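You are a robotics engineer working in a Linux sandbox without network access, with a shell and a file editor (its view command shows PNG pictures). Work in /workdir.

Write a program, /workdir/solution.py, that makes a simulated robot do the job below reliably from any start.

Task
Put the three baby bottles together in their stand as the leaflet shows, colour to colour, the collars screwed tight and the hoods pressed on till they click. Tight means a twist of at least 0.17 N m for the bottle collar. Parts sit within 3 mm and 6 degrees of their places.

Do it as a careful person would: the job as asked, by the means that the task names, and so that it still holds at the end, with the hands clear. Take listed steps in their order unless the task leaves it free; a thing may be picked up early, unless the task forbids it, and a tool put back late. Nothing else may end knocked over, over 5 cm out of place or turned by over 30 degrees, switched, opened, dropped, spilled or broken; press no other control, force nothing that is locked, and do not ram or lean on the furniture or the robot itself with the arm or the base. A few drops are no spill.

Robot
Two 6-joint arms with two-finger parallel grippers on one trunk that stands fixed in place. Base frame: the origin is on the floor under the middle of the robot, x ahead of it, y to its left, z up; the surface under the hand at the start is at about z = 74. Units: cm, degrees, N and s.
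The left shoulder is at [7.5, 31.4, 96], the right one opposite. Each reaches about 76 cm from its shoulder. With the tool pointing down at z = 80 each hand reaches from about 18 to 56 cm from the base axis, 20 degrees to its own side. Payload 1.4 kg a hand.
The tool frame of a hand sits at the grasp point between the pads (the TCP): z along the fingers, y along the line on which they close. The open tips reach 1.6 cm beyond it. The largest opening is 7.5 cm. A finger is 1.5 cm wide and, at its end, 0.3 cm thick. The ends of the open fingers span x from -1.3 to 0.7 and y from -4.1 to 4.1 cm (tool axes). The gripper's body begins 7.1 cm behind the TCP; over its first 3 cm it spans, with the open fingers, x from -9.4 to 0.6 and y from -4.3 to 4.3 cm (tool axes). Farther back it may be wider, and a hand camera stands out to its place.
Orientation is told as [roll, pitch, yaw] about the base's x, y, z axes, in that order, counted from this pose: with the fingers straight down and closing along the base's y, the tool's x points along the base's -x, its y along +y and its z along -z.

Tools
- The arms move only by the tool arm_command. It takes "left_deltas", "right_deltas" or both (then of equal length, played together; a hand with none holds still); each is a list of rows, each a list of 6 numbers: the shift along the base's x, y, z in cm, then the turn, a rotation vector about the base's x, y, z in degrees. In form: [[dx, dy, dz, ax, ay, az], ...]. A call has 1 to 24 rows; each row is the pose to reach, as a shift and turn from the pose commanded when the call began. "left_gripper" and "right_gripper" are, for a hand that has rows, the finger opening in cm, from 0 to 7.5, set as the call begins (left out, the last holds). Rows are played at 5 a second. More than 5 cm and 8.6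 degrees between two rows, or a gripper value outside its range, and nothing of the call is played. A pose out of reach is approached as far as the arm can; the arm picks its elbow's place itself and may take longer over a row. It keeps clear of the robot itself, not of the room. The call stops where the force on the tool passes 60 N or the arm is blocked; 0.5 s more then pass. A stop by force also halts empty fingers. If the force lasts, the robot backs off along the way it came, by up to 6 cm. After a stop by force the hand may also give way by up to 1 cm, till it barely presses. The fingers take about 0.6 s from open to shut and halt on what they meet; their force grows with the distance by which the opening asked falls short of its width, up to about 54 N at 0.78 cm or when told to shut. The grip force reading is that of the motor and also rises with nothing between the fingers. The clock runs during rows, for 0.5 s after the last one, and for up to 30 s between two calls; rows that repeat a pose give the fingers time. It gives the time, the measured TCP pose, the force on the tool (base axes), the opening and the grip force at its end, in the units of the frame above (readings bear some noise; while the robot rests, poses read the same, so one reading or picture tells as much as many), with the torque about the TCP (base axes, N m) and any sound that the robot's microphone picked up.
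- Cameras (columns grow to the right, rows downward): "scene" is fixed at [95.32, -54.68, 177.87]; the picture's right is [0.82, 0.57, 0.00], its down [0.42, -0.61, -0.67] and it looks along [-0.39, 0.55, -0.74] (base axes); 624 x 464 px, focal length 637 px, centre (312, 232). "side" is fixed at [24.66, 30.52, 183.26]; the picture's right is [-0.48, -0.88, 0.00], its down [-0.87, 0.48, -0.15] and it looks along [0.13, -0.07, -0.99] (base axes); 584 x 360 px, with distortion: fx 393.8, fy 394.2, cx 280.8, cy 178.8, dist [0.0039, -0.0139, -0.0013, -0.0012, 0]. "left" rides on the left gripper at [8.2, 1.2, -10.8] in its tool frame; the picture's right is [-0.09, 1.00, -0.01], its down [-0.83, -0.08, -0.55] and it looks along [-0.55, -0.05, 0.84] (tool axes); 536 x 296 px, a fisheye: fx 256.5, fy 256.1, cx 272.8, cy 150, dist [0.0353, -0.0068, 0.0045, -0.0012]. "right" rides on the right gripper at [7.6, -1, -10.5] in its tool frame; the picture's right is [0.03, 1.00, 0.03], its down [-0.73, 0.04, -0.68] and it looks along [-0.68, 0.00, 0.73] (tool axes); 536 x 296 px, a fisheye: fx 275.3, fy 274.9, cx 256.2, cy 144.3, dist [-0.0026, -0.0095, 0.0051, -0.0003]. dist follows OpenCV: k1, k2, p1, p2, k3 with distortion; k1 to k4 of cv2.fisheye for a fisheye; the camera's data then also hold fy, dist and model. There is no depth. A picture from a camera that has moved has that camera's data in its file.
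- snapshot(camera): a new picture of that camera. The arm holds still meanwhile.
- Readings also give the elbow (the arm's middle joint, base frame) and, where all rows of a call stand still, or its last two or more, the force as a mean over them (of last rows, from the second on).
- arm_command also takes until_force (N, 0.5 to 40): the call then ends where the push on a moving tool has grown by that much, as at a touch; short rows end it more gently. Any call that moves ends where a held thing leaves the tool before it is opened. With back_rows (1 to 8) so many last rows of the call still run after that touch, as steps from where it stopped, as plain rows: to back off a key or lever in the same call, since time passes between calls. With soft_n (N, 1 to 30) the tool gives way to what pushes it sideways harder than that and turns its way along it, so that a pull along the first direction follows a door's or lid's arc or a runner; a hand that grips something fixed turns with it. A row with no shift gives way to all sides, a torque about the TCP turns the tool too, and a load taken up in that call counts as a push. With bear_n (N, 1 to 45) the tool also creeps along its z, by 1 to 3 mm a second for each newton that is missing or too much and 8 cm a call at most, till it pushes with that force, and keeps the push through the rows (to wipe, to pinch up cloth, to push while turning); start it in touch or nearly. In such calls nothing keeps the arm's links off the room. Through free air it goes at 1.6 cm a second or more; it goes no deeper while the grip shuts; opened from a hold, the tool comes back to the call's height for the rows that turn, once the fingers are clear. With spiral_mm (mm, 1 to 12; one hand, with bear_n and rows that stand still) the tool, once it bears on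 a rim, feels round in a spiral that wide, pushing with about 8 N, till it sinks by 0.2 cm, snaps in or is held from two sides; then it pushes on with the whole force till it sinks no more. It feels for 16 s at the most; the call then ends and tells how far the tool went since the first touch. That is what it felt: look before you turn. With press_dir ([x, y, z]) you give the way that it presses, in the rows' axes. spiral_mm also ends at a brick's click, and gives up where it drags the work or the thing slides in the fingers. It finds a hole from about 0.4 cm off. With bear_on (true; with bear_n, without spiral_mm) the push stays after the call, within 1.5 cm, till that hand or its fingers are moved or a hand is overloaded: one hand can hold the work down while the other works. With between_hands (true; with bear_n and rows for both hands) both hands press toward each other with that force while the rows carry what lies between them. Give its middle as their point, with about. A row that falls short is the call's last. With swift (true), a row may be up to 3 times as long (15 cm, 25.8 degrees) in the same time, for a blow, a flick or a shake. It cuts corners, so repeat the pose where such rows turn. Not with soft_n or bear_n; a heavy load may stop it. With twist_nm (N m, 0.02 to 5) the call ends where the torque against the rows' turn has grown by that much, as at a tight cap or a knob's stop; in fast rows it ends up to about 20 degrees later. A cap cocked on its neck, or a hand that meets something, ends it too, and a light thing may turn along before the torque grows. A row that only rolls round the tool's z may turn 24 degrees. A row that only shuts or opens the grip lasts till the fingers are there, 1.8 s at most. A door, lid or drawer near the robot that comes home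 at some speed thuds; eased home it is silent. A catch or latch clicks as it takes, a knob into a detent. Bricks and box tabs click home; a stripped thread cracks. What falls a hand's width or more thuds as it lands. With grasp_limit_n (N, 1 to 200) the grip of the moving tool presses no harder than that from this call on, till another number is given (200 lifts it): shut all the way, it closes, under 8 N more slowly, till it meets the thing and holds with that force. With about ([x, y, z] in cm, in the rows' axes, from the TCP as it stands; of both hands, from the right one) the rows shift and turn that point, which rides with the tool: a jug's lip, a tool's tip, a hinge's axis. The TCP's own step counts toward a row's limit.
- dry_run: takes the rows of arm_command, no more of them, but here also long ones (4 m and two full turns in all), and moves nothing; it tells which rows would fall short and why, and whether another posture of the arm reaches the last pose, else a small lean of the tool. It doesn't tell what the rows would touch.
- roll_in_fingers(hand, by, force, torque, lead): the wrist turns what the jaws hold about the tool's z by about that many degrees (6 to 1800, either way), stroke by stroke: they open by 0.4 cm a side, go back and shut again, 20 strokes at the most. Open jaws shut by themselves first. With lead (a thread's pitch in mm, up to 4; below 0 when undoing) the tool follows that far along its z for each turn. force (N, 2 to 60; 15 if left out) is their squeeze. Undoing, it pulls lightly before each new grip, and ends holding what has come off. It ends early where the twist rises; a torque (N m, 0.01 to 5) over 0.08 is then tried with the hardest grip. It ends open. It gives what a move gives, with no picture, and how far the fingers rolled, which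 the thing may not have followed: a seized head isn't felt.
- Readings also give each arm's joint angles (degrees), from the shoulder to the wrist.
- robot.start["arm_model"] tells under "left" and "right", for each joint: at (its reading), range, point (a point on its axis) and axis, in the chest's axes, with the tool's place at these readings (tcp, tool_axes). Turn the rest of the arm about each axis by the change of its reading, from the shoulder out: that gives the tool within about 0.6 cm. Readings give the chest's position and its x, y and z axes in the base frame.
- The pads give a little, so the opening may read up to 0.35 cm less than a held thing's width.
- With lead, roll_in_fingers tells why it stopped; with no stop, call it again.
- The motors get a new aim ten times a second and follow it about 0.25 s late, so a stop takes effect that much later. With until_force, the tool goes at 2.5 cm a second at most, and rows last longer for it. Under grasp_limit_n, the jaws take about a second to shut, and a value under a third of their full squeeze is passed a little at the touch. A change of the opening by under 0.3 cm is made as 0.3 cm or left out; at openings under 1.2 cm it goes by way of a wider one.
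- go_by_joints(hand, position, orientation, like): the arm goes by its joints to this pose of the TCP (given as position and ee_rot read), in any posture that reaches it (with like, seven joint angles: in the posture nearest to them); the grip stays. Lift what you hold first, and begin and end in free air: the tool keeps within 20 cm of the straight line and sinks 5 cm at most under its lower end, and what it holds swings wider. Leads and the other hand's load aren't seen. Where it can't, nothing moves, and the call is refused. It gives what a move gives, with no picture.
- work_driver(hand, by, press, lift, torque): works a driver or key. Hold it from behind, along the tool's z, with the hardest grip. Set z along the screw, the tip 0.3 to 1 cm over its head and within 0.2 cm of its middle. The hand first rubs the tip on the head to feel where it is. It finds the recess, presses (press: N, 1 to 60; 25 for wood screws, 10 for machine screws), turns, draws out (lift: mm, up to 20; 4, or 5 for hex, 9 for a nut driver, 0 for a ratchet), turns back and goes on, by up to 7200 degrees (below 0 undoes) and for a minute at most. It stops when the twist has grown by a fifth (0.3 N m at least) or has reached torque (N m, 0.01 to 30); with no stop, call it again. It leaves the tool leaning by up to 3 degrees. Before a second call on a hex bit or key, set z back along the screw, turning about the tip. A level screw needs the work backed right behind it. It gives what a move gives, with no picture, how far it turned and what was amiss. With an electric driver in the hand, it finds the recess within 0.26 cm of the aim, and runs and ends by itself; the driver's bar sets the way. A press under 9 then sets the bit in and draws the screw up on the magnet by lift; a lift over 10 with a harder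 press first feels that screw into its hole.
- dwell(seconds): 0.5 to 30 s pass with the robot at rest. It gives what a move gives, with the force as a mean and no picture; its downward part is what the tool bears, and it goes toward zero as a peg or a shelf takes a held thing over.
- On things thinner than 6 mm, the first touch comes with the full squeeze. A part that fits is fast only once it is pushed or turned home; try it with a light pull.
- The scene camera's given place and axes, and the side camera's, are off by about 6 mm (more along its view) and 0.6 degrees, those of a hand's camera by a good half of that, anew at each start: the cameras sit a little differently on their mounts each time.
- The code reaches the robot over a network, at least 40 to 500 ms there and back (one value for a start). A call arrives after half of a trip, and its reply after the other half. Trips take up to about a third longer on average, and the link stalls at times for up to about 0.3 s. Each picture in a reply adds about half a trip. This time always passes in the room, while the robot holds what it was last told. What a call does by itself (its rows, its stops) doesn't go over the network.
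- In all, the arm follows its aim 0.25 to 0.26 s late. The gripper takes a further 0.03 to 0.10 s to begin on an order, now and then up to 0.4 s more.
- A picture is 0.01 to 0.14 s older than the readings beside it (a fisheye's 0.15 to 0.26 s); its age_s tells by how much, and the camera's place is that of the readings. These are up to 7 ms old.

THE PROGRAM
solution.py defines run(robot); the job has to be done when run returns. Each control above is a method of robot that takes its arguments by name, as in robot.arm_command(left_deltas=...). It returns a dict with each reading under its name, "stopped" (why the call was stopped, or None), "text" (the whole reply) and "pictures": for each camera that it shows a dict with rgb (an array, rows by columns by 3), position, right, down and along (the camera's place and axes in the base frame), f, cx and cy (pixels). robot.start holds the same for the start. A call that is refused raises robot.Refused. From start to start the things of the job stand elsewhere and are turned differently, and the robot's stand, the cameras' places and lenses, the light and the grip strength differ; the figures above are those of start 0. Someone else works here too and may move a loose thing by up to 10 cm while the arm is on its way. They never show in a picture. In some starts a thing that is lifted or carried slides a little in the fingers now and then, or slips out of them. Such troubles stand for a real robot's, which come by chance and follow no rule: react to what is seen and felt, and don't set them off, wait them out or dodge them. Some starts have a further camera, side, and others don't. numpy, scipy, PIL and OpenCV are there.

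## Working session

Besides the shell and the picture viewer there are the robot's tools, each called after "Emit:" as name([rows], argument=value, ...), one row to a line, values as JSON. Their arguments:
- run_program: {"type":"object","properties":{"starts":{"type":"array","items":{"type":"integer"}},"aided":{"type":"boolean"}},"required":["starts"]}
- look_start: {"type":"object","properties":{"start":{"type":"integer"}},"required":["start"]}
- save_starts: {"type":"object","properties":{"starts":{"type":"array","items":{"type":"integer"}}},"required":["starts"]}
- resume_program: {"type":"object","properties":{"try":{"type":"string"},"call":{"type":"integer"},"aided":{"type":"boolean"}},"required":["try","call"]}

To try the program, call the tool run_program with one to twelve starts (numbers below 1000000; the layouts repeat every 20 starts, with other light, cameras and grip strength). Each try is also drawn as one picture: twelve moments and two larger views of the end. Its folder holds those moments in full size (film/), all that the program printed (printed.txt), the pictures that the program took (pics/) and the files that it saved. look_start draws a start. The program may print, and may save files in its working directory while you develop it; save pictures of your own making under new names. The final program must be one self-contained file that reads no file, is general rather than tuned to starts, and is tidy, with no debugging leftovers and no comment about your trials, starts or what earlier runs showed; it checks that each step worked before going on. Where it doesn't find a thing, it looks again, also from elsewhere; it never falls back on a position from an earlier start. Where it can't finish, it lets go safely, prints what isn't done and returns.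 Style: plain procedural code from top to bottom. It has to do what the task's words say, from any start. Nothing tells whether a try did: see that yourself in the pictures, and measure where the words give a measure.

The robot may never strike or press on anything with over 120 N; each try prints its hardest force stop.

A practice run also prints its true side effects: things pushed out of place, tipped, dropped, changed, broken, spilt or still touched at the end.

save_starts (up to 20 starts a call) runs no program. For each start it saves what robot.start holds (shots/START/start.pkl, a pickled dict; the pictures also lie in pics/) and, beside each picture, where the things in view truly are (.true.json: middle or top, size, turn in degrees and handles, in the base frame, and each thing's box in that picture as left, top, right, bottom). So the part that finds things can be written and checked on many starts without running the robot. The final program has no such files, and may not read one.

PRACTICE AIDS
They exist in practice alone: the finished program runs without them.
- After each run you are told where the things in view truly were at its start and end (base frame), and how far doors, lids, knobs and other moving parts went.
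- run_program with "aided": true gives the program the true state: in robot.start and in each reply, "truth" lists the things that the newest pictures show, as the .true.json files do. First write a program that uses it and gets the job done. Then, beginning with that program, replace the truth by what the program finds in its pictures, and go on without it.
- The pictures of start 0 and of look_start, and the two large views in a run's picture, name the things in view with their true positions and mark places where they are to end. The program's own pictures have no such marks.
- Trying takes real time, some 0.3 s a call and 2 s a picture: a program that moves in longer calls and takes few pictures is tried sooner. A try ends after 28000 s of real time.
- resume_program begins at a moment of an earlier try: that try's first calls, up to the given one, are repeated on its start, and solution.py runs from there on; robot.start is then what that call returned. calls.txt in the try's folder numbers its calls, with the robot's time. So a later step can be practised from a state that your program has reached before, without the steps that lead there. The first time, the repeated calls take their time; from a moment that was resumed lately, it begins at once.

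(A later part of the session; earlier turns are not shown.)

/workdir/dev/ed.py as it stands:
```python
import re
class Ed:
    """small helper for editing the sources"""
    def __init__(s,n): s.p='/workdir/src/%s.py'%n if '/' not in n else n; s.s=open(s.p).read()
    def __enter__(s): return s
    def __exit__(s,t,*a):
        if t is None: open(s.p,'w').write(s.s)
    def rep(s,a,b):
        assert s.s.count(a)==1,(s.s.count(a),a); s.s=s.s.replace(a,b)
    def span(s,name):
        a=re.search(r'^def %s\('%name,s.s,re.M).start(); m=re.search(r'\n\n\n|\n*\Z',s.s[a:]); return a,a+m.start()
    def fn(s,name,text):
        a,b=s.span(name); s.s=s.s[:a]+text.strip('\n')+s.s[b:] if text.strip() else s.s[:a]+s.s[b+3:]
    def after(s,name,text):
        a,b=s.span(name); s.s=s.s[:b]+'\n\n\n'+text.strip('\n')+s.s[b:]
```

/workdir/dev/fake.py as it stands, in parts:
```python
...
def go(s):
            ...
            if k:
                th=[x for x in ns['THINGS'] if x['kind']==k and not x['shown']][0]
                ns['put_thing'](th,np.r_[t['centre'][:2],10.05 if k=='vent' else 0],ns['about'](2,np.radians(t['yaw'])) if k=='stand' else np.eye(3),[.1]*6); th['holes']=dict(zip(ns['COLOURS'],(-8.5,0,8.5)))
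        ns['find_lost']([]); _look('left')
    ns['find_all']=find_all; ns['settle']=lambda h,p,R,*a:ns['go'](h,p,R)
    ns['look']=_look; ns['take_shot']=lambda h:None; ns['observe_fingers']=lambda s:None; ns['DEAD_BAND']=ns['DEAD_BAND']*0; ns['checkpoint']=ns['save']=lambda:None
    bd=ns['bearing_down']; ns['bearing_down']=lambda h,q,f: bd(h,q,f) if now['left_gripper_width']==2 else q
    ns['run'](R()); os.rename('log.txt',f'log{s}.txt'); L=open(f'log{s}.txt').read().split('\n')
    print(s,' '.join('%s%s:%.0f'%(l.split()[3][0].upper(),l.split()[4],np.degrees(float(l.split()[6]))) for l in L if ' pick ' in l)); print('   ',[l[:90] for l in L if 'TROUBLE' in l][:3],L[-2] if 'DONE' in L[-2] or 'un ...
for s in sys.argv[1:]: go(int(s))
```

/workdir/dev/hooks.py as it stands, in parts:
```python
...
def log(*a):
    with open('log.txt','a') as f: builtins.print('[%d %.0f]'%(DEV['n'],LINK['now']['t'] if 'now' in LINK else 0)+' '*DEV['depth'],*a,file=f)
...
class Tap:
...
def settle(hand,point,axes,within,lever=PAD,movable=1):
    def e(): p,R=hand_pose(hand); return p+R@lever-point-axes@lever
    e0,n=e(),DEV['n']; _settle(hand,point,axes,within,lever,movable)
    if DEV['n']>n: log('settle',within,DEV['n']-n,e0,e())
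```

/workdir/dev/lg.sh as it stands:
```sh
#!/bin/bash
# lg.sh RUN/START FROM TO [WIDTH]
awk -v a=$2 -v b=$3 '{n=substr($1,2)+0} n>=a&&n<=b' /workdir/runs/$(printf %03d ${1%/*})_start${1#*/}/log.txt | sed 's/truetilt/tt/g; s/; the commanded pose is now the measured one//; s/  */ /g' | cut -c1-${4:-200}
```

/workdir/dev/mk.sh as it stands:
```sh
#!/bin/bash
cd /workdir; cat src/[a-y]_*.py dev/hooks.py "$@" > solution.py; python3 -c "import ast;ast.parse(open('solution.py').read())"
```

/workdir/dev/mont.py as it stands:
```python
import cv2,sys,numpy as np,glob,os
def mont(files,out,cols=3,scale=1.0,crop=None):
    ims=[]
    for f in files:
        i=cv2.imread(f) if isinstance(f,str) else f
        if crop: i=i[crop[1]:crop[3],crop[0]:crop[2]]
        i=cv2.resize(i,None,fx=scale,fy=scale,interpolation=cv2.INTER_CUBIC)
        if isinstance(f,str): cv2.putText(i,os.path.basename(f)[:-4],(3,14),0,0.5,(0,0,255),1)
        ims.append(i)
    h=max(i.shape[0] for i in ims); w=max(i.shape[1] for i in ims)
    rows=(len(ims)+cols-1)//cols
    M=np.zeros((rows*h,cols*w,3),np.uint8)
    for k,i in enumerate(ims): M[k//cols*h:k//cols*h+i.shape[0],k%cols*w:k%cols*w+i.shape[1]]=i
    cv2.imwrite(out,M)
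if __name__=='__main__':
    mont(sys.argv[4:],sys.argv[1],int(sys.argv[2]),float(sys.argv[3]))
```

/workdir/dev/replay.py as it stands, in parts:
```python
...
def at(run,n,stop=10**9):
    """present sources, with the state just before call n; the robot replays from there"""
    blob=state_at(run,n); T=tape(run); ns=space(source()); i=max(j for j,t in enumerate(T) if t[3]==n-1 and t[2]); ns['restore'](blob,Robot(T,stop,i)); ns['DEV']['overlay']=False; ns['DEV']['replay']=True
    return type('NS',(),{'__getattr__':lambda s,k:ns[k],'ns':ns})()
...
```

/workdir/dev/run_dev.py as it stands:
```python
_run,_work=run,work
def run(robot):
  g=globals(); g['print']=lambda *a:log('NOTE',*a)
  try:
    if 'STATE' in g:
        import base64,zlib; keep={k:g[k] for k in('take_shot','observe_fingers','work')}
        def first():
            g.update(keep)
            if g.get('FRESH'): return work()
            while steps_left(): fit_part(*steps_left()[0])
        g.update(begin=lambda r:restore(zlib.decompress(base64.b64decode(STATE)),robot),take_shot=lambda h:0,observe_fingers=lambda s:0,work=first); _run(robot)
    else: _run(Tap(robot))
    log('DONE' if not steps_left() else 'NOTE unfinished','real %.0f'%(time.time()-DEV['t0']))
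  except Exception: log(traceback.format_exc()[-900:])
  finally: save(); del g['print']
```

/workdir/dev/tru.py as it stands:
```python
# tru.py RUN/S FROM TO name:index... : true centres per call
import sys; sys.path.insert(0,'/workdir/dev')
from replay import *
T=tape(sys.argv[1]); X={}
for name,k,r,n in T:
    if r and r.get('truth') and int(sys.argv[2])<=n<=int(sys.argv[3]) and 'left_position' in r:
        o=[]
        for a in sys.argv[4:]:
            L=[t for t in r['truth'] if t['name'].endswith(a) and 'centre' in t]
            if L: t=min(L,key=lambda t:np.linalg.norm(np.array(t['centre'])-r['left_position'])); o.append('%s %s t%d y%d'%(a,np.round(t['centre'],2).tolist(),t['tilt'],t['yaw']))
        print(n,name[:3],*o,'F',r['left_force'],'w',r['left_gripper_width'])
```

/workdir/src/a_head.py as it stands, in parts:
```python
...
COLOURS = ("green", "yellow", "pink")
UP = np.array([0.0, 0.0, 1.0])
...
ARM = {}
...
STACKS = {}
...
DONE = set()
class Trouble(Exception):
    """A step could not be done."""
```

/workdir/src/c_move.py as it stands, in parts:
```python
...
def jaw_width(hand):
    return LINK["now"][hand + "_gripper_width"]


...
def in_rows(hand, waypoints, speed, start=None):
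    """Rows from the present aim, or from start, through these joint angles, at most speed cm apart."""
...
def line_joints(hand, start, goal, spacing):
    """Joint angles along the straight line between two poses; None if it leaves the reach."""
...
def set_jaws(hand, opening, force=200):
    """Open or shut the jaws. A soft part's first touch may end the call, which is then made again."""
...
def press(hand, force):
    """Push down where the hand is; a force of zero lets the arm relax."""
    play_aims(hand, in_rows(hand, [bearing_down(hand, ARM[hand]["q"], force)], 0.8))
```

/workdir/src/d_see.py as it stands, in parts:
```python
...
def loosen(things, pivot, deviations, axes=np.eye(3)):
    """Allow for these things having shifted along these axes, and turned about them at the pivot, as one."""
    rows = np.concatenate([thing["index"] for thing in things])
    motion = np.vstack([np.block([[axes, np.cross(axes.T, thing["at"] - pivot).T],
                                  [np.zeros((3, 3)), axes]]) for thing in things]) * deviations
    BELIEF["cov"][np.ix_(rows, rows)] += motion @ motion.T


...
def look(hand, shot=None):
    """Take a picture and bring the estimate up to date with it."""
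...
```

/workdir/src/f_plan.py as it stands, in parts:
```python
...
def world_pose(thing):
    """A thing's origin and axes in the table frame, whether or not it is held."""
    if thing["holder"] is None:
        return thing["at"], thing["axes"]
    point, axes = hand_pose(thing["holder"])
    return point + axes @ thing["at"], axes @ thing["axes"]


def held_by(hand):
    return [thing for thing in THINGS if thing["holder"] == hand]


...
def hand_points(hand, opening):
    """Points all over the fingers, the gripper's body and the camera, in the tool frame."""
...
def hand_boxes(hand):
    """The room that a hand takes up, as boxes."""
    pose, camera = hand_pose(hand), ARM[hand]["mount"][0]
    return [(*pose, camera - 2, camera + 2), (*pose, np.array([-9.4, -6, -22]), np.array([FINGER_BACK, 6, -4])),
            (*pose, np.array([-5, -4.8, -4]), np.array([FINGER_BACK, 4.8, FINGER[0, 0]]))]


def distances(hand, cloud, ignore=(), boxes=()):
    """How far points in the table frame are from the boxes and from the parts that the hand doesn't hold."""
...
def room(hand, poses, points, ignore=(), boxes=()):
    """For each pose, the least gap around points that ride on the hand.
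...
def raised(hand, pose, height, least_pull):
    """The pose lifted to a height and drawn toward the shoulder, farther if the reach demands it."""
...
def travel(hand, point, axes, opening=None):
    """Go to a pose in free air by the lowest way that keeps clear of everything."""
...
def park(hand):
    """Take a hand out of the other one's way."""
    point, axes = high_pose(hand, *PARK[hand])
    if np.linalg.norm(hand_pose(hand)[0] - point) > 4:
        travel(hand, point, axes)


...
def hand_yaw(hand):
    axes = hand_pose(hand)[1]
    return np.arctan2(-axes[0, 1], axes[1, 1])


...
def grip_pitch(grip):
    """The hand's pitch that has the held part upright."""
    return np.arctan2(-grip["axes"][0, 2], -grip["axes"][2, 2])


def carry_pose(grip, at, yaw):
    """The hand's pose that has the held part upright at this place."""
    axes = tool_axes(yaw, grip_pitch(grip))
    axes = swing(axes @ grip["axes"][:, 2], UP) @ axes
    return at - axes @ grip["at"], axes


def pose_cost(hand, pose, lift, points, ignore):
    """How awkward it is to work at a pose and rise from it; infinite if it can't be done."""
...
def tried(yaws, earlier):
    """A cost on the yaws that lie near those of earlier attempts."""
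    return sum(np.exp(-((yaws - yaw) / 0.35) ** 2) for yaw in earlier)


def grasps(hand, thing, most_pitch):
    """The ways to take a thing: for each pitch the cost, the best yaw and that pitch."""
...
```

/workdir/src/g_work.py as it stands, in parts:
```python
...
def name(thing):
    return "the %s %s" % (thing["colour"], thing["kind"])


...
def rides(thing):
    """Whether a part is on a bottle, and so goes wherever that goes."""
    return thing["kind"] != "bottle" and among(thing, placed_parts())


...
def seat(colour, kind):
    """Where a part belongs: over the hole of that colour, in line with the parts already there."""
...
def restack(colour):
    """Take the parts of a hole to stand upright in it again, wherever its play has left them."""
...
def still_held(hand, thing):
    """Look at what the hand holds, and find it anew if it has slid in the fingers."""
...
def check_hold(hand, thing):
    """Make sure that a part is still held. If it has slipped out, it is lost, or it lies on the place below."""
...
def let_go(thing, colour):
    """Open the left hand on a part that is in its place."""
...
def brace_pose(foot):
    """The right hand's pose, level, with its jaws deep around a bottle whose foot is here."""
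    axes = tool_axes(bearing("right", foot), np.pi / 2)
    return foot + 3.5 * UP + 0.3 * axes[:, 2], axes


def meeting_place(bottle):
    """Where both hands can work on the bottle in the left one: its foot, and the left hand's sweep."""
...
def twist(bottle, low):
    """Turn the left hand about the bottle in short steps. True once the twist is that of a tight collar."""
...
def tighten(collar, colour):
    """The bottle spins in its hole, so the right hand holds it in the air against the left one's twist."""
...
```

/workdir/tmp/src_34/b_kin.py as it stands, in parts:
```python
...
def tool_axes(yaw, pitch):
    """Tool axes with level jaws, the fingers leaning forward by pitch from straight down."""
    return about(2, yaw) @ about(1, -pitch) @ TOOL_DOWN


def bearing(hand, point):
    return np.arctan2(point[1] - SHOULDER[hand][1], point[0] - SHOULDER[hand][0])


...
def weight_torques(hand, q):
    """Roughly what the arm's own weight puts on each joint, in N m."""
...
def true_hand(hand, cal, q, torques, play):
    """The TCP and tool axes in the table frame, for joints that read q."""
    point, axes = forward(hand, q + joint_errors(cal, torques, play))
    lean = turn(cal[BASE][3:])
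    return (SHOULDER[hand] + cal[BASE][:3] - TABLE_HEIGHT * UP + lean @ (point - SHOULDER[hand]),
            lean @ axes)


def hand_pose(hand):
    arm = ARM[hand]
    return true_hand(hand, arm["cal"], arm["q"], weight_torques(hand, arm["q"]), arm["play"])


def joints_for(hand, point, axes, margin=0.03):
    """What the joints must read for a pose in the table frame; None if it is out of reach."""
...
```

View /workdir/runs/035_start62/film/05_401s.png

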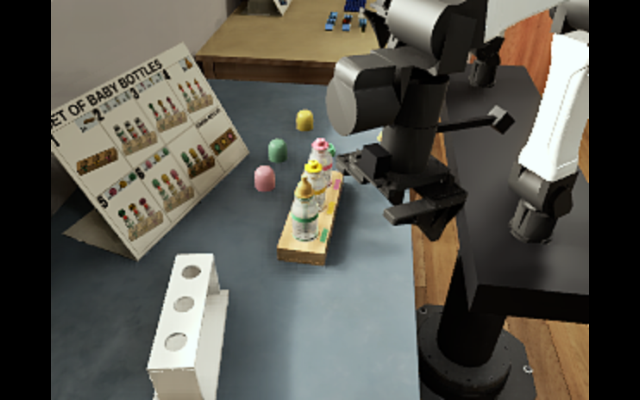

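```bash
cd /workdir && export OMP_NUM_THREADS=1; bash dev/lg.sh 35/74 338 525 200 | grep -v "settle\|take_hold" | sed 's/look l.*| /look /' | awk 'NR<=14 || (NR>14 && (/STUCK|TROUBLE|SLID|refit|->|!!/))' | cut -c1-190 | head -48
```

```text
[339 474] look gcol at [59.82 22.44 14.06] tilt 0.6 err [1.11 0.13 0.11] tt 0 inhand [0.9 0.01 2.01] 30.2
[345 480] went_down gcol green 
[347 485] -> STUCK gcol at [59.67 22.37 13.3 ] tilt 0.7 err [1.16 0.16 0.15] tt 1 inhand [0.9 0.01 2.01] 30.2 over 1.68 off [-0.1 -0.13]
[349 486] look gcol at [59.47 22.57 13.49] tilt 0.8 err [1.08 0.07 0.14] tt 1 inhand [0.89 0.01 2.01] 30.5
[352 489] look gcol at [59.78 22.4 14.03] tilt 0.7 err [1.07 0.11 0.08] tt 1 inhand [0.9 0.01 2.01] 30.5
[358 496] went_down gcol green 
[360 500] -> STUCK gcol at [59.77 22.2 13.37] tilt 0.8 err [1.16 0.09 0.12] tt 1 inhand [0.9 0.01 2.01] 30.5 over 1.75 off [ 0. -0.26]
[362 502] look gcol at [59.67 22.52 13.48] tilt 1.0 err [1.08 0.21 0.03] tt 2 inhand [0.9 0.01 2. ] 30.7
[366 506] look gcol at [59.88 22.33 13.88] tilt 0.5 err [1.08 0.04 0.03] tt 0 inhand [0.9 0.01 2. ] 30.9
[370 509] look gcol at [60.16 22.31 13.94] tilt 1.0 err [1.14 0.12 0.09] tt 1 inhand [0.91 0.01 2. ] 30.9
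[385 525] went_down gcol green 
[387 529] -> STUCK gcol at [60.01 22.05 13.31] tilt 0.3 err [1.21 0.14 0.06] tt 1 inhand [0.91 0.01 2. ] 30.9 over 1.69 off [ 0.15 -0.24]
[389 531] look gcol at [59.38 22.18 13.45] tilt 0.9 err [ 1.09 0.09 -0.1 ] tt 1 inhand [0.91 0.01 1.99] 31.4
[398 540] look gcol at [59.64 22.34 14. ] tilt 0.4 err [1.04 0.04 0.15] tt 0 inhand [0.92 0.01 1.99] 31.6
[407 552] -> gcol at [59.6 22.43 12.18] tilt 0.8 err [1.2 0.12 0.13] tt 1 inhand [0.93 0.01 1.98] 31.7 over 0.56 off [-0.13 0.15]
[407 552] -> gcol at [59.6 22.43 12.18] tilt 0.8 err [1.2 0.12 0.13] tt 1 inhand [0.93 0.01 1.98] 31.7 seat [59.73 22.29 11.62] left tcp [59.43 22.58 14.36] F [10.0, 0.6, 1.9] M [0.01, 0.09,
[415 563] -> gcol at [59.55 22.39 12.04] tilt 0.5 err [ 1.14 -0.11 -0.01] tt 0 inhand [ 0.1 -0.02 1.23] 30.8 left tcp [59.03 22.2 13.15] F [-2.5, 0.6, 0.8] M [0.01, 0.0, -0.02] w 4.51 g 53.2
[424 577] -> gcol at [59.47 22.51 12.14] tilt 0.5 err [1.17 0. 0.09] tt 0 inhand [ 0.27 -0.02 1.16] 31.0 left tcp [59.17 22.3 13.27] F [-0.2, -0.5, 0.8] M [0.02, -0.01, 0.01] w 4.40 g 53.0
[433 593] -> gcol at [59.89 22.34 12. ] tilt 0.2 err [ 1.39 -0.05 0.05] tt 0 inhand [ 0.28 -0.02 1.48] 31.2 left tcp [59.47 22.04 13.42] F [-0.3, -0.7, -0.2] M [-0.01, 0.0, -0.01] w 4.49 g 5
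[444 613] -> gcol at [59.82 22.36 11.91] tilt 0.7 err [ 1.33 -0.04 0.06] tt 0 inhand [ 0.35 -0. 1.12] 31.7 left tcp [59.59 22.2 13.05] F [3.6, -0.6, 1.9] M [-0.02, 0.03, -0.03] w 4.49 g 52.8
[454 631] -> gcol at [59.69 22.36 11.82] tilt 0.6 err [ 1.4 -0.04 0.07] tt 0 inhand [ 0.17 -0. 1.1 ] 32.1 left tcp [59.34 22.1 12.84] F [2.1, -0.4, 2.3] M [-0.08, 0.08, -0.08] w 4.49 g 52.9
[467 652] -> gcol at [59.72 22.21 11.77] tilt 0.2 err [ 1.22 -0.08 0.02] tt 1 inhand [ 0.28 -0.02 1.3 ] 32.1 left tcp [59.29 22.06 13.03] F [1.6, -0.8, 0.5] M [-0.03, -0.03, -0.01] w 4.40 g 
[477 670] SLID False 0.00->0.00 [0. 0. 0.] 0.0 gcol at [60.04 21.98 11.65] tilt 0.1 err [ 1.24 -0.12 -0.1 ] tt 2 inhand [0.41 0. 1.6 ] 32.3
[477 670] TROUBLE the green collar is not in the jaws gcol at [0.41 0. 1.6 ] tilt 147.7 err [-39.15 4.7 -0.29] tt 0
[518 729] -> gcol:LOST ycol:1.2 pcol:1.1 ghoo:1.1 yhoo:1.1 phoo:1.1 ttea:1.4 ttea:1.1 ttea:1.4 gbot:1.3 ybot:1.3 pbot:1.3 gven:1.3 yven:1.4 pven:1.4 tsta:1.4
[520 734] !! arm_command ["left hand out of reach, approached as far as the arm can: row 15 (row 15: the arm would meet the robot's body; short by 1.1 cm and 1.0 degrees)"]
[522 740] TROUBLE the left arm fell short of a pose
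```

```bash
cd /workdir && export OMP_NUM_THREADS=1; bash dev/lg.sh 35/61 372 384 220 | grep -v settle; grep -A1 meeting_place runs/035_start61/log.txt | grep -- '->'
```

```text
[373 497] -> gcol at [47.72 27.79 11.66] tilt 0.3 err [-0.18 0.39 0.01] tt 0 inhand [0.05 0. 1.37] 14.7 seat [47.86 27.88 11.62] left tcp [47.5 27.99 13.01] F [7.0, -0.7, 1.6] M [0.07, 0.14, -0.04] w 4.46 g 57.1 || gbot[
[375 498] look l gcol:100 ycol:90 phoo:97 ttea:95 ttea:75 ttea:96 gbot:90 ybot:91 pbot:88 tsta:81 | gcol at [47.41 27.76 15.52] tilt 1.0 err [-0.07 0.36 0.07] tt 1 inhand [0.06 0. 1.36] 14.6
[376 498] look l gcol:100 ycol:94 phoo:97 ttea:95 ttea:76 ttea:96 gbot:91 ybot:90 pbot:91 tsta:93 | gcol at [47.39 27.76 15.52] tilt 1.2 err [-0.09 0.35 0.07] tt 1 inhand [0.06 0. 1.36] 14.7
[376 498] tighten gcol green 
[376 498] meeting_place gbot 
[376 498] -> ([32. 22. 10.] -1.35 0.75)
[378 503] look l gcol:100 ghoo:100 yhoo:96 phoo:100 ttea:97 ttea:75 ttea:96 gbot:89 ybot:82 pbot:93 tsta:87 | gcol at [31.9 22.09 20.83] tilt 1.0 err [-0.08 0.3 0.18] tt 1 inhand [ 0.07 -0. 1.36] 14.6
[381 506] TROUBLE the right hand has no clear way gcol at [31.89 22.07 20.73] tilt 1.2 err [-0.09 0.27 0.08] tt 1 inhand [ 0.07 -0. 1.36] 14.6
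[381 506] NOTE Trying again: the right hand has no clear way.
[382 506] look l gcol:100 ghoo:100 yhoo:96 phoo:100 ttea:97 ttea:82 ttea:97 gbot:88 ybot:87 pbot:96 tsta:87 | gcol at [31.82 22.06 20.7 ] tilt 1.4 err [-0.15 0.26 0.05] tt 1 inhand [0.07 0. 1.35] 14.7
[382 506] fit_part bottle green real 801 cpu 61
[382 506] lower gbot green 
[384 512] look l gcol:98 pcol:100 ghoo:100 yhoo:96 phoo:93 ttea:96 ttea:85 ttea:96 gbot:91 ybot:90 pbot:95 | gcol at [47.85 27.83 15.41] tilt 1.6 err [-0.13 0.42 0.06] tt 1 inhand [0.08 0. 1.35] 14.8
[376 498]    -> ([32. 22. 10.] -1.35 0.75)
[430 559]    -> ([32. 22. 10.] -1.35 0.75)
[470 607]    -> ([32. 22. 10.] -1.35 0.75)
[503 649]    -> ([32. 22. 10.] -1.35 0.75)
[536 690]    -> ([32. 22. 10.] -1.35 0.75)
[579 740]    -> ([32. 22. 10.] -1.35 0.75)
[651 816]    -> ([32. 22. 10.] -1.35 0.75)
[767 996]    -> ([32. 22. 10.] -1.08 0.49)
[889 1176]    -> ([32. 22. 10.] -1.35 0.75)
```

```bash
cd /workdir && export OMP_NUM_THREADS=1; cat dev/ov.py; cat dev/replay.py; bash dev/lg.sh 35/74 400 478 200 | sed 's/| .*//' | cut -c1-130 | grep "look\|settle" | head -50
```

```text
import sys; sys.path.insert(0,'/workdir/dev')
from replay import *
# ov.py [-c] RUN:N ... : overlays of those looks with the present sources -> tmp/m.jpg  (-c: crop about the fingers, larger)
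ims=[]; crop='-c' in sys.argv
for a in sys.argv[1:]:
    if a=='-c': continue
    run,n=a.split(':'); n=int(n); s=at(run,n); h=[t for t in tape(run) if t[3]==n][0][1]['camera']
    sc=4 if crop else 1.5; shot=s.look(h)
    im=s.overlay(shot,sc=sc,write=False)
    if crop:
        pl,ax=s.camera_pose(shot,h); u,v=(s.project(shot,(np.array([0,0,2.])-pl)@ax)*sc).astype(int); im=im[max(0,v-200):v+200,u-190:u+190].copy()
    cv2.putText(im,a,(3,14),0,.5,(0,0,255),1); ims.append(im)
mont(ims,'/workdir/tmp/m.jpg',4 if crop else 2)
"""state_at(run,n): replay the run's own solution.py up to (not including) call n; load(blob) gives a namespace of the present sources with that state."""
import sys,os,pickle,glob,cv2,numpy as np,base64,zlib
sys.path.insert(0,'/workdir/dev')
from mont import mont
W='/workdir/'
def rundir(run): return glob.glob(W+'runs/'+run)[0] if 'start' in run else glob.glob(W+'runs/%03d_start%s'%(int(run.split('/')[0]),run.split('/')[1] if '/' in run else '*'))[0]
_T={}
def tape(run):
    d=rundir(run)
    if d not in _T:
        T=pickle.load(open(d+'/tape.pkl','rb')); F=sorted(glob.glob(d+'/pics/*.png'),key=lambda f:int(os.path.basename(f).split('_')[0]))
        for name,k,r,n in T:
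            for c,p in ((r or {}).get('pictures') or {}).items():
                f=next((f for f in F if f.endswith('_%s.png'%c)),None)
                if f: F.remove(f); p['file']=f
        _T[d]=T
    return _T[d]
def full(r):
    r=dict(r); r['pictures']={c:dict(p,rgb=np.ascontiguousarray(cv2.imread(p['file'])[...,::-1])) for c,p in r['pictures'].items()}; return r
class Stop(BaseException): pass
class Robot:
    class Refused(Exception): pass
    def __init__(s,T,stop,i=0): s.T=T; s.i=i; s.stop=stop; s.start={**[t[2] for t in T[:i+1] if t[2] and 't' in t[2]][-1],**full(T[i][2])}
    def __getattr__(s,name):
        def f(**k):
            if s.i+1>=len(s.T) or s.T[s.i+1][3]>=s.stop: raise Stop()
            s.i+=1; nm,kk,r,n=s.T[s.i]
            if nm!=name: print('DIVERGED at',n,nm,name); raise Stop()
            if r is None: raise s.Refused('refused')
            return full(r)
        return f
def space(src):
    ns={'__name__':'sol'}; os.makedirs(W+'tmp/rp',exist_ok=True); os.chdir(W+'tmp/rp')
    open('log.txt','w').close()
    open(W+'tmp/rp/sol.py','w').write(src); exec(compile(src,W+'tmp/rp/sol.py','exec'),ns); ns['save']=lambda:None; return ns
def state_at(run,n):
    d=rundir(run); T=tape(run); ns=space(open(d+'/solution.py').read()); i=0
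    cks=[c for c in sorted(int(os.path.basename(f)[:-4]) for f in glob.glob(d+'/ck/*.pkl')) if c<n]
    if cks: ns['STATE']=base64.b64encode(zlib.compress(open(d+'/ck/%d.pkl'%cks[-1],'rb').read())); i=max(j for j,t in enumerate(T) if t[3]==cks[-1] and t[2])
    ck=ns['checkpoint']; ns['checkpoint']=lambda:None; ns['overlay']=lambda *a,**k:None
    try: ns['run'](Robot(T,n,i))
    except Stop: pass
    ck(); return open('ck/%d.pkl'%ns['DEV']['n'],'rb').read()
def source(): return ''.join(open(f).read() for f in sorted(glob.glob(W+'src/[a-y]_*.py'))+[W+'dev/hooks.py'])
def at(run,n,stop=10**9):
    """present sources, with the state just before call n; the robot replays from there"""
    blob=state_at(run,n); T=tape(run); ns=space(source()); i=max(j for j,t in enumerate(T) if t[3]==n-1 and t[2]); ns['restore'](blob,Robot(T,stop,i)); ns['DEV']['overlay']=False; ns['DEV']['replay']=True
    return type('NS',(),{'__getattr__':lambda s,k:ns[k],'ns':ns})()
if __name__=='__main__':
    # replay.py RUN N -> tmp/state.py for resume_program(call=N)
    open(W+'tmp/state.py','w').write('STATE=%r\n'%base64.b64encode(zlib.compress(state_at(sys.argv[1],int(sys.argv[2])+1))))
[401 543] settle 0.08 3 [0.11 0.03 0.06] [-0.05 0.01 0.04]
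[402 543] look l gcol:95 ghoo:100 yhoo:100 ttea:80 ttea:81 gbot:81 
[404 546] settle 0.11 2 [0.14 0.04 1.12] [0.04 0.04 0.23]
[411 558] look l gcol:90 ttea:76 ttea:?50 gbot:86
[413 560] settle 0.15 2 [ 0.22 -0.02 0.25] [-0.07 0.04 -0.16]
[415 563] look l gcol:96 ttea:88 ttea:?45 gbot:82 
[421 573] look l gcol:95 ttea:75 ttea:64
[422 574] settle 0.15 1 [ 0.09 -0.21 0.06] [ 0.11 -0.09 0.11]
[424 577] look l gcol:90 ttea:73 ttea:71 
[430 590] look l gcol:94 ttea:73 ttea:73
[431 591] settle 0.15 1 [-0.01 -0.17 0.2 ] [ 0.04 -0.04 0.09]
[433 593] look l gcol:89 ttea:87 ttea:79 
[439 607] look l ttea:75 ttea:73
[442 610] settle 0.15 3 [-0.04 -0.55 0.19] [-0.03 -0.04 -0.06]
[444 613] look l gcol:97 ttea:78 ttea:76 
[450 626] look l ttea:74 ttea:69
[452 628] settle 0.15 2 [ 0.05 -0.44 0.22] [-0.11 -0.08 -0.14]
[454 631] look l gcol:92 ttea:97 ttea:72 
[460 644] look l gcol:92 ttea:88 ttea:80 gbot:80
[465 649] settle 0.15 5 [ 0.18 -0.27 0.1 ] [ 0.02 -0.14 0.04]
[467 652] look l gcol:94 ttea:88 ttea:73 gbot:77 
[473 665] look l ttea:75
[475 667] settle 0.15 2 [ 0.02 -0.14 0.32] [ 0.02 -0.07 0.28]
[477 670] look l ttea:65 
```

```bash
cd /workdir && export OMP_NUM_THREADS=1; python3 dev/ov.py -c 35/74:402 35/74:467 35/74:473 35/74:477; python3 dev/tru.py 35/74 338 407 collar teat | awk '{print $1,$4,$5,$6,$10,$11,$12,$16,$17,$18}' | sed -n '1~2p' | head -32
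```

```text
338 [58.7, 22.3, 89.8] [58.4, 22.5, 89.9] [-2.9, 0.6, -0.4]
341 [58.7, 22.3, 89.2] [58.4, 22.5, 89.8] [-1.7, -0.1, 2.3]
343 [58.8, 22.3, 89.2] [58.6, 22.5, 89.8] [-4.4, 0.8, 1.6]
345 [59.0, 22.2, 89.0] [58.8, 22.5, 89.5] [6.2, -1.2, 7.0]
347 [58.5, 22.2, 89.0] [58.5, 22.5, 89.7] [10.7, -0.8, 4.7]
350 [58.5, 22.5, 89.5] [58.4, 22.5, 89.9] [5.5, -0.2, -0.2]
353 [58.6, 22.3, 89.6] [58.4, 22.5, 89.9] [-3.5, 0.8, 0.2]
355 [58.6, 22.3, 89.2] [58.4, 22.5, 89.8] [-3.6, -0.1, 0.8]
357 [58.7, 22.3, 89.2] [58.5, 22.5, 89.9] [-12.9, 1.0, 0.5]
359 [58.5, 22.1, 89.1] [58.4, 22.4, 89.7] [-11.5, -0.3, 5.5]
361 [58.6, 22.3, 89.3] [58.6, 22.3, 89.9] [-2.3, 1.3, -3.2]
364 [58.8, 22.3, 89.7] [58.6, 22.3, 89.9] [5.0, -0.6, 1.5]
367 [58.9, 22.3, 89.7] [58.6, 22.3, 89.9] [-4.8, 0.8, -2.0]
369 [59.0, 22.2, 89.7] [58.6, 22.3, 89.9] [-1.1, -0.4, -0.4]
372 [59.0, 22.3, 89.2] [58.6, 22.3, 89.9] [-8.4, 1.4, 0.5]
374 [59.0, 22.3, 89.2] [58.6, 22.3, 89.8] [-2.9, 0.8, 2.2]
376 [59.0, 22.3, 89.2] [58.6, 22.3, 89.8] [-4.5, 0.4, 1.4]
378 [59.0, 22.3, 89.2] [58.6, 22.3, 89.8] [-4.7, 1.0, 0.9]
380 [59.0, 22.3, 89.2] [58.6, 22.3, 89.8] [-5.1, 1.3, 0.9]
382 [59.0, 22.3, 89.2] [58.6, 22.3, 89.8] [-5.1, 0.4, 0.9]
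384 [59.0, 22.3, 89.2] [58.6, 22.3, 89.8] [-5.3, 1.0, 1.1]
386 [58.7, 21.9, 88.8] [58.4, 22.2, 89.4] [-9.7, 0.2, 3.7]
388 [58.3, 22.1, 89.3] [58.4, 22.2, 89.9] [3.1, 0.3, -0.3]
391 [58.3, 22.1, 89.5] [58.4, 22.2, 89.9] [-5.6, -0.4, -2.4]
393 [58.4, 22.3, 89.5] [58.4, 22.2, 89.9] [2.2, 0.4, 0.5]
395 [58.4, 22.3, 89.7] [58.4, 22.2, 89.9] [-8.2, 1.3, -3.2]
397 [58.6, 22.3, 89.7] [58.4, 22.2, 89.9] [0.3, 0.3, -0.1]
400 [58.4, 22.3, 89.3] [58.4, 22.2, 89.9] [7.7, -2.0, 0.4]
403 [58.3, 22.3, 89.5] [58.4, 22.2, 89.9] [-1.4, 1.2, 1.4]
405 [58.3, 22.3, 88.0] [58.3, 22.2, 89.9] [10.3, -1.7, 1.8]
407 [58.4, 22.3, 87.9] [58.4, 22.2, 89.9] [10.0, 0.6, 1.9]
```

View /workdir/tmp/m.jpg

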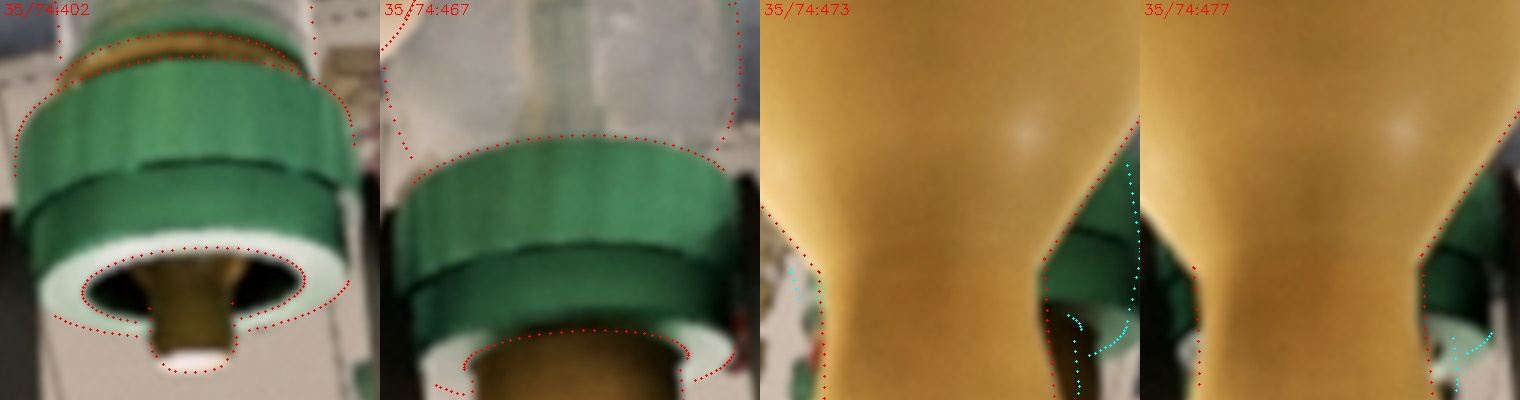

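```bash
cd /workdir && export OMP_NUM_THREADS=1; cat dev/bias.py; cat > tmp/t.py <<'EOF'
import sys; sys.path.insert(0,'/workdir/dev')
from replay import *
s=at('35/61',382); b=s.STACKS['green'][0]
p,R=s.brace_pose(s.world_pose(b)[0]); g=(p-7*R[:,2],R); st=s.hand_pose('right'); print(st[0],g[0],s.hand_pose('left')[0])
pts=s.hand_points('right',7.5); arm=s.ARM['right']
for pull in (0,10):
  for h in (0,17,20,23,26,29,32):
    first,last=s.raised('right',st,h,pull),s.raised('right',g,h,pull)
    up,down=s.line_joints('right',st,first,3.),s.line_joints('right',last,g,3.); over=s.joints_for('right',*last)
    if down is None or over is None: print(pull,h,'none',down is None,over is None); continue
    up=up or [arm['q']]; path=up+s.in_rows('right',[over],4.,up[-1])+down
    poses=[s.true_hand('right',arm['cal'],q,s.weight_torques('right',q),0.) for q in [arm['q']]+s.in_rows('right',path,1.5,arm['q'])]
    gaps=s.room('right',poses,pts,boxes=s.hand_boxes('left')); print(pull,h,gaps.min(),poses[gaps.argmin()][0],gaps[-1])
print(np.degrees(s.joints_for('right',*g,-1)))
g2=s.brace_pose(np.array([32,22,10.])); print(np.degrees(s.joints_for('right',g2[0]-7*g2[1][:,2],g2[1],-1)),np.degrees(s.joints_for('right',*g2,-1)))
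EOF
python3 tmp/t.py
```

```text
import sys,re; sys.path.insert(0,'/workdir/dev')
from replay import *
np.set_printoptions(precision=1,suppress=True,linewidth=200)
# bias.py kind RUN...: per insertion, true minus estimated offset (mm; ahead, aside) at the last look before the descent, with the grip's pitch
N={'col':('bottle collar','latex teat'),'tea':('latex teat','vent tube'),'hoo':('bottle hood','bottle collar')}[sys.argv[1]]; A=[]
for d in [d for r in sys.argv[2:] for d in sorted(glob.glob(W+'runs/%03d_*'%int(r)))]:
    L=open(d+'/log.txt').read().split('\n'); T={t[3]:t for t in tape(os.path.basename(d)) if t[2]}; print(d[-2:],end=': '); inl=None
    for l in L:
        if re.match(r'\[(\d+) \d+\] +lower .%s'%sys.argv[1],l): inl=1
        m=re.match(r'\[(\d+) \d+\] +look .*\| .%s at \[(.*?)\] tilt .* inhand \[.*\] (\S+)'%sys.argv[1],l)
        if m: last=m
        m=re.match(r'\[(\d+) \d+\] +-> .%s .* seat \[(.*?)\]'%sys.argv[1],l)
        if m and inl:
            inl=0; n=int(last[1]); seat=np.array(m[2].split(),float); at=np.array(last[2].split(),float); r=T[n][2]
            g=lambda nm:min([np.array(t['centre']) for t in r['truth'] if t['name']==nm] or [np.zeros(3)],key=lambda c:np.linalg.norm(c[:2]-seat[:2]))
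            e=((g(N[0])-g(N[1]))-(at-seat))[:2]; al=np.array(r['pictures']['left']['along'][:2]); al/=np.linalg.norm(al); e=10*np.array([e@al,np.cross(al,e)])
            if np.abs(e).max()<20: print('p%.0f(%.1f,%.1f)'%(float(last[3]),*e),end=' '); A.append([float(last[3]),*e])
    print()
A=np.array(A)
for lo,hi in((-20,16),(16,26),(26,60)):
    s=(A[:,0]>=lo)&(A[:,0]<hi); print(lo,hi,s.sum(),A[s,1:].mean(0),A[s,1:].std(0))
[ 29.42 -40.62  26.46] [28.81 16.07 13.37] [31.71 21.89 22.06]
0 0 -0.28366147605236103 [37.01 11.93 12.21] 1.5546346533473212
0 17 0.5572150996660343 [36.8  11.66 15.62] 1.5546346533473212
0 20 -0.38455113348046766 [31.17 14.98 19.51] 1.5546346533473212
0 23 -1.1657936731949718 [31.13 14.91 22.46] 1.5546346533473212
0 26 -1.7970229538137978 [29.96 15.48 25.7 ] 1.5546346533473212
0 29 -1.6022902536889578 [29.95 15.45 28.67] 1.5546346533473212
0 32 -1.7755395859168586 [28.81 16.07 24.02] 1.5546346533473212
10 0 0.5106473997869063 [36.43 11.32 12.95] 1.5546346533473212
10 17 0.5106473997869063 [36.43 11.32 12.95] 1.5546346533473212
10 20 -0.09623542262211515 [27.16 12.73 15.9 ] 1.5546346533473212
10 23 0.23685364138492204 [27.49 13.4  16.3 ] 1.5546346533473212
10 26 0.45921223652718623 [27.71 13.85 16.57] 1.5546346533473212
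10 29 0.6181963988515946 [27.87 14.17 16.76] 1.5546346533473212
10 32 0.10485946453021455 [25.78  9.94 26.2 ] 1.5546346533473212
[ 61.65  41.37 131.95 -80.85   1.72   3.53]
[ 61.42  41.11 131.9  -80.54   1.72   3.54] [ 61.74  48.16 113.   -68.71   1.4    3.53]
```

```bash
cd /workdir && export OMP_NUM_THREADS=1; cat > tmp/e36.py <<'EOF'
import sys; sys.path.insert(0,'/workdir/dev')
from ed import Ed
with Ed('f_plan') as e:
    e.rep('''    for pull, height in itertools.product((0, 10), (0, 9, 13, 17, 20, 23, 26, 29, 32)):''',
          '''    for swivel_first, pull, height in itertools.product((False, True), (0, 10), (0, 9, 13, 17, 20, 23, 26, 29, 32)):''')
    e.rep('''        path = up + in_rows(hand, [over], 4.0, up[-1]) + down
''','''        path = up + in_rows(hand, [np.r_[over[0], up[-1][1:]], over] if swivel_first else [over], 4.0, up[-1]) + down
''')
with Ed('g_work') as e:
    e.rep('''    if not still_held(hand, thing):
        thing.update(holder=None, shown=False)
        raise Trouble("%s is not in the jaws" % name(thing))
''','''    if not still_held(hand, thing):
        lose(thing)
        raise Trouble("%s is not in the jaws" % name(thing))


def lose(thing):
    """Note that a part isn't in the hand after all, and where it was last taken to be."""
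    thing.update(at=world_pose(thing)[0], axes=np.eye(3), holder=None, shown=False)
''')
    e.rep('''    shot = look(hand)
    there = ''','''    shot = look(hand)
    if thing["seen"] is None and not thing["match"]:  # something hides it, so only the jaws can tell
        return True
    there = ''')
    e.rep('''        at = world_pose(each)[0]
        each.update(holder=None, shown=False)
        for colour in [] if rides(each) else COLOURS:
            if np.linalg.norm((at - seat(colour, "bottle"))[:2]) < 1.3:''','''        lose(each)
        for colour in [] if rides(each) else COLOURS:
            if np.linalg.norm((each["at"] - seat(colour, "bottle"))[:2]) < 1.3:''')
    e.rep('''    thing["seat_yaws"].append(yaws[np.argmin(costs + 0.6 * tried(yaws, thing["seat_yaws"]))])
    if kind != "bottle":
        restack(colour)
''','''    yaw = yaws[np.argmin(costs + 0.6 * tried(yaws, thing["seat_yaws"]))]
    thing["seat_yaws"].append(yaw)
    if kind != "bottle":
        restack(colour)
    if kind != "bottle" and grip_pitch(thing) > np.radians(17):  # a flat view tells little of depth, so look from aside too
        aside = yaws[np.argmin(costs - 4 * np.minimum(np.abs(yaws - yaw), 1.1))]
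        travel("left", *carry_pose(thing, seat(colour, kind) + height * UP, aside))
        check_hold("left", thing)
''')
    e.rep('''    _, _, pitch = min(grasps("left", collar''','''    restack(colour)
    loosen(STACKS[colour], seat(colour, "bottle"), [0.1, 0.1, 0.5, 0.03, 0.03, 0])
    _, _, pitch = min(grasps("left", collar''')
    e.rep('''            choices.append((cost + np.linalg.norm(foot - [30, 20, 10]) / 10, len(choices), foot))''',
          '''            cost += sum(2 * (np.linalg.norm(foot - spot) < 5) for spot in bottle["spots"])
            choices.append((cost + np.linalg.norm(foot - [30, 20, 10]) / 10, len(choices), foot))''')
    e.rep('''        if high - low > 1.0:
''','''        if high - low > 1.0:
            bottle["spots"].append(foot)
''')
with Ed('h_job') as e:
    e.rep('''            restack(colour)
            loosen(stack, thing["at"], [0.1, 0.1, 0.6, 0.04, 0.04, 0])
''','')
EOF
python3 tmp/e36.py; bash dev/mk.sh dev/run_dev.py; python3 dev/fake.py 1 11 14 | cut -c1-250; cat > tmp/t.py <<'EOF'
import sys; sys.path.insert(0,'/workdir/dev')
from replay import *
s=at('35/61',382); b=s.STACKS['green'][0]
p,R=s.brace_pose(s.world_pose(b)[0])
def follow(h,path,o): 
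    arm=s.ARM[h]; poses=[s.true_hand('right',arm['cal'],q,s.weight_torques('right',q),0.) for q in path]; print(s.room('right',poses,s.hand_points('right',7.5),boxes=s.hand_boxes('left')))
s.ns['follow']=follow; s.travel('right',p-7*R[:,2],R,7.5)
EOF
python3 tmp/t.py
```

```text
1 Lgbot:10 Lybot:10 Lpbot:10 Lgven:10 Lyven:26 Lpven:18 Lttea:10 Lttea:10 Lttea:14 Lgcol:18 Lycol:22 Lpcol:10 Lghoo:14 Lyhoo:34 Lphoo:30
    [] [463 841] DONE real 25
11 Lgbot:22 Lybot:10 Lpbot:14 Lgven:42 Lyven:26 Lpven:34 Lttea:10 Lttea:10 Lttea:18 Lgcol:18 Rycol:10 Lycol:10 Lpcol:22 Lghoo:34 Lyhoo:38 Lphoo:38
    [] [487 868] DONE real 15
14 Lgbot:22 Lybot:14 Lpbot:10 Lgven:34 Lyven:22 Lpven:26 Lttea:26 Lttea:14 Rttea:10 Lttea:10 Lgcol:26 Lycol:18 Lpcol:18 Rghoo:34 Lghoo:30 Lyhoo:22 Lphoo:34
    [] [492 895] DONE real 18Traceback (most recent call last):
  File "/workdir/tmp/t.py", line 7, in <module>
    s.ns['follow']=follow; s.travel('right',p-7*R[:,2],R,7.5)
                           ~~~~~~~~^^^^^^^^^^^^^^^^^^^^^^^^^^
  File "/workdir/tmp/rp/sol.py", line 1220, in travel
    raise Trouble("the %s hand has no clear way" % hand)
sol.Trouble: the right hand has no clear way
```

```bash
cd /workdir && export OMP_NUM_THREADS=1; cat > tmp/t.py <<'EOF'
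import sys; sys.path.insert(0,'/workdir/dev')
from replay import *
s=at('35/61',382); b=s.STACKS['green'][0]
p,R=s.brace_pose(s.world_pose(b)[0]); g=(p-7*R[:,2],R); st=s.hand_pose('right')
pts=s.hand_points('right',7.5); arm=s.ARM['right']
for sw,pull,h in ((0,0,0),(0,0,17),(1,0,0),(1,0,17),(1,10,0),(1,10,23),(1,10,29)):
    first,last=s.raised('right',st,h,pull),s.raised('right',g,h,pull)
    up,down=s.line_joints('right',st,first,3.),s.line_joints('right',last,g,3.); over=s.joints_for('right',*last)
    up=up or [arm['q']]; path=up+s.in_rows('right',[np.r_[over[0],up[-1][1:]]]*sw+[over],4.,up[-1])+down
    poses=[s.true_hand('right',arm['cal'],q,s.weight_torques('right',q),0.) for q in [arm['q']]+s.in_rows('right',path,1.5,arm['q'])]
    gaps=s.room('right',poses,pts,boxes=s.hand_boxes('left')); P=poses[gaps.argmin()]; c=P[0]+pts@P[1].T; d=s.distances('right',c,boxes=s.hand_boxes('left')); k=d.argmin()
    print(sw,pull,h,'%.2f'%gaps.min(),P[0],'pt',pts[k],'at',c[k])
print(s.hand_pose('left'), np.degrees(s.hand_yaw('left')))
EOF
python3 tmp/t.py
```

```text
0 0 0 -0.28 [37.01 11.93 12.21] pt [-0.5  -3.92  1.55] at [41.12 10.88 12.4 ]
0 0 17 0.56 [36.8  11.66 15.62] pt [ 0.12 -3.76  1.55] at [40.72 10.63 15.19]
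1 0 0 0.08 [26.16 10.43 14.45] pt [-9.4  5.5 -9.5] at [22.06 14.01 27.84]
1 0 17 -0.17 [27.32 12.65 14.92] pt [-9.4  5.5 -9.5] at [22.08 14.09 28.32]
1 10 0 0.73 [25.67  9.71 14.68] pt [  9.61   0.33 -12.78] at [17.73 -4.14 15.67]
1 10 23 -0.21 [24.29  6.42 19.19] pt [  9.61   0.33 -12.78] at [16.67 -7.1  15.29]
1 10 29 0.62 [27.87 14.17 16.76] pt [  0.75   5.5  -12.  ] at [17.62  5.86 16.01]
(array([31.71, 21.89, 22.06]), array([[-0.71, -0.68,  0.17],
       [-0.66,  0.73,  0.17],
       [-0.24,  0.01, -0.97]])) 42.80767633215863
```

```bash
cd /workdir && export OMP_NUM_THREADS=1; cat > tmp/e36b.py <<'EOF'
import sys; sys.path.insert(0,'/workdir/dev')
from ed import Ed
with Ed('g_work') as e:
    e.after('collar_sweep','''def wind_back(thing, at, high):
    """The left arm's joints as it turns counterclockwise, up to this yaw, about its part at this place."""
    path = [joints_for("left", *carry_pose(thing, at, yaw)) for yaw in np.arange(hand_yaw("left"), high, np.radians(7))]
    return [q for q in path if q is not None]
''')
    e.rep('''        back = [joints_for("left", *carry_pose(collar, at, yaw)) for yaw in np.arange(hand_yaw("left"), high, np.radians(7))]
        let_go(collar, colour)
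        follow("left", [q for q in back if q is not None])
''','''        back = wind_back(collar, at, high)
        let_go(collar, colour)
        follow("left", back)
''')
    e.fn('tighten','''def tighten(collar, colour):
    """The bottle spins in its hole, so the right hand holds it in the air against the left one's twist."""
    bottle = STACKS[colour][0]
    foot, low, high = meeting_place(bottle)
    travel("left", *carry_pose(bottle, foot, 0.7 * low + 0.3 * high))
    check_hold("left", bottle)
    travel("right", *brace_pose(foot, 7), 7.5)
    try:
        for _ in range(7):
            follow("left", wind_back(bottle, foot, high))
            check_hold("left", bottle)
            go("left", *carry_pose(bottle, foot, high), within=0.2, lever=bottle["at"])
            if jaw_distance("right", foot) > 5:
                settle("right", *brace_pose(world_pose(bottle)[0], 7), 0.2)
            go("right", *brace_pose(world_pose(bottle)[0], 0), speed=1.5, within=0.15)
            set_jaws("right", 0, 35)
            if not 3.9 < jaw_width("right") < 5.4:
                raise Trouble("the right hand did not shut on %s" % name(bottle))
            tight = twist(bottle, low)
            press("left", 0)
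            if tight:
                DONE.add(("collar", colour))
                return
            set_jaws("right", 7.5)
        raise Trouble("%s did not come tight" % name(collar))
    finally:
        set_jaws("right", 7.5)
        go("right", *brace_pose(foot, 7), speed=2.0)
        park("right")
''')
    e.rep('''    travel("right", *brace_pose(foot, 7), 7.5)
    try:
        for _ in range(7):
            follow("left", wind_back(bottle, foot, high))
            check_hold("left", bottle)
            go("left", *carry_pose(bottle, foot, high), within=0.2, lever=bottle["at"])
            if jaw_distance("right", foot) > 5:
                settle("right", *brace_pose(world_pose(bottle)[0], 7), 0.2)
            go("right", *brace_pose(world_pose(bottle)[0], 0), speed=1.5, within=0.15)
''','''    travel("right", *brace_pose(foot, 7), 7.5)
    try:
        follow("left", wind_back(bottle, foot, high))
        check_hold("left", bottle)
        go("left", *carry_pose(bottle, foot, high), within=0.2, lever=bottle["at"])
        settle("right", *brace_pose(world_pose(bottle)[0], 7), 0.2)
        go("right", *brace_pose(world_pose(bottle)[0], 0), speed=1.5, within=0.15)
        for _ in range(7):
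''')
    e.rep('''            set_jaws("right", 7.5)
        raise Trouble("%s did not come''','''            set_jaws("right", 7.5)
            follow("left", wind_back(bottle, foot, high))
        raise Trouble("%s did not come''')
    e.fn('brace_pose','''def brace_pose(foot, back):
    """The right hand's level pose, so far back from having its jaws deep around a bottle whose foot is here."""
    axes = tool_axes(bearing("right", foot), np.pi / 2)
    return foot + 3.5 * UP + (0.3 - back) * axes[:, 2], axes
''')
    e.rep('''        point, axes = brace_pose(foot)
        cost = sum(pose_cost("right", (point - back * axes[:, 2], axes), 0, points, held_by("left")) for back in (0, 7))
''','''        cost = sum(pose_cost("right", brace_pose(foot, back), 0, points, held_by("left")) for back in (0, 7))
''')
EOF
python3 tmp/e36b.py; cat >> dev/hooks.py <<'EOF'
_follow=follow
def follow(hand,path,opening=None):
    import sys as _s
    if _s._getframe(1).f_code.co_name=='travel' and _s._getframe(1).f_locals['spare']<-.3: log('NOTE tight way %s %.2f'%(hand,_s._getframe(1).f_locals['spare']),_s._getframe(2).f_code.co_name)
    _follow(hand,path,opening)
EOF
sed -i "s/if 'TROUBLE' in l\]/if 'TROUBLE' in l or 'tight way' in l]/" dev/fake.py; bash dev/mk.sh dev/run_dev.py; python3 dev/fake.py 0 1 2 3 4 5 6 7 9 10 11 12 13 14 15 16 17 18 19 28 | grep -v Lgbot | cut -c1-250
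```

```text
    [] [473 862] DONE real 16
    [] [466 846] DONE real 23
    ['[490 890]   NOTE tight way left -0.49 arrive'] [511 922] DONE real 26
    ['[199 367]   NOTE tight way right -0.38 tighten', '[307 558]   NOTE tight way right -0.38 tighten'] [486 880] DONE real 23
    [] [484 879] DONE real 18
    [] [497 907] DONE real 25
    [] [507 904] DONE real 19
    ['[443 805]   TROUBLE the left hand has no clear way phoo at [57.58  6.08  5.  ] tilt 0.0 er', '[443 805]   TROUBLE the left hand has no clear way phoo at [57.58  6.08  5.  ] tilt 0.0 er', '[443 805]   NOTE tight way left -0.82 arrive'] [464 838]
    [] [481 874] DONE real 25
    ['[224 415]   NOTE tight way right -0.44 park', '[320 581]   NOTE tight way right -0.44 park'] [496 898] DONE real 26
    [] [490 874] DONE real 15
    [] [497 902] DONE real 20
    [] [491 887] DONE real 19
    ['[219 403]   NOTE tight way left -0.32 tighten'] [495 899] DONE real 17
    [] [516 927] DONE real 18
    [] [490 883] DONE real 19
    [] [504 908] DONE real 24
    [] [487 888] DONE real 18
    [] [504 900] DONE real 18
    [] [483 871] DONE real 18
```

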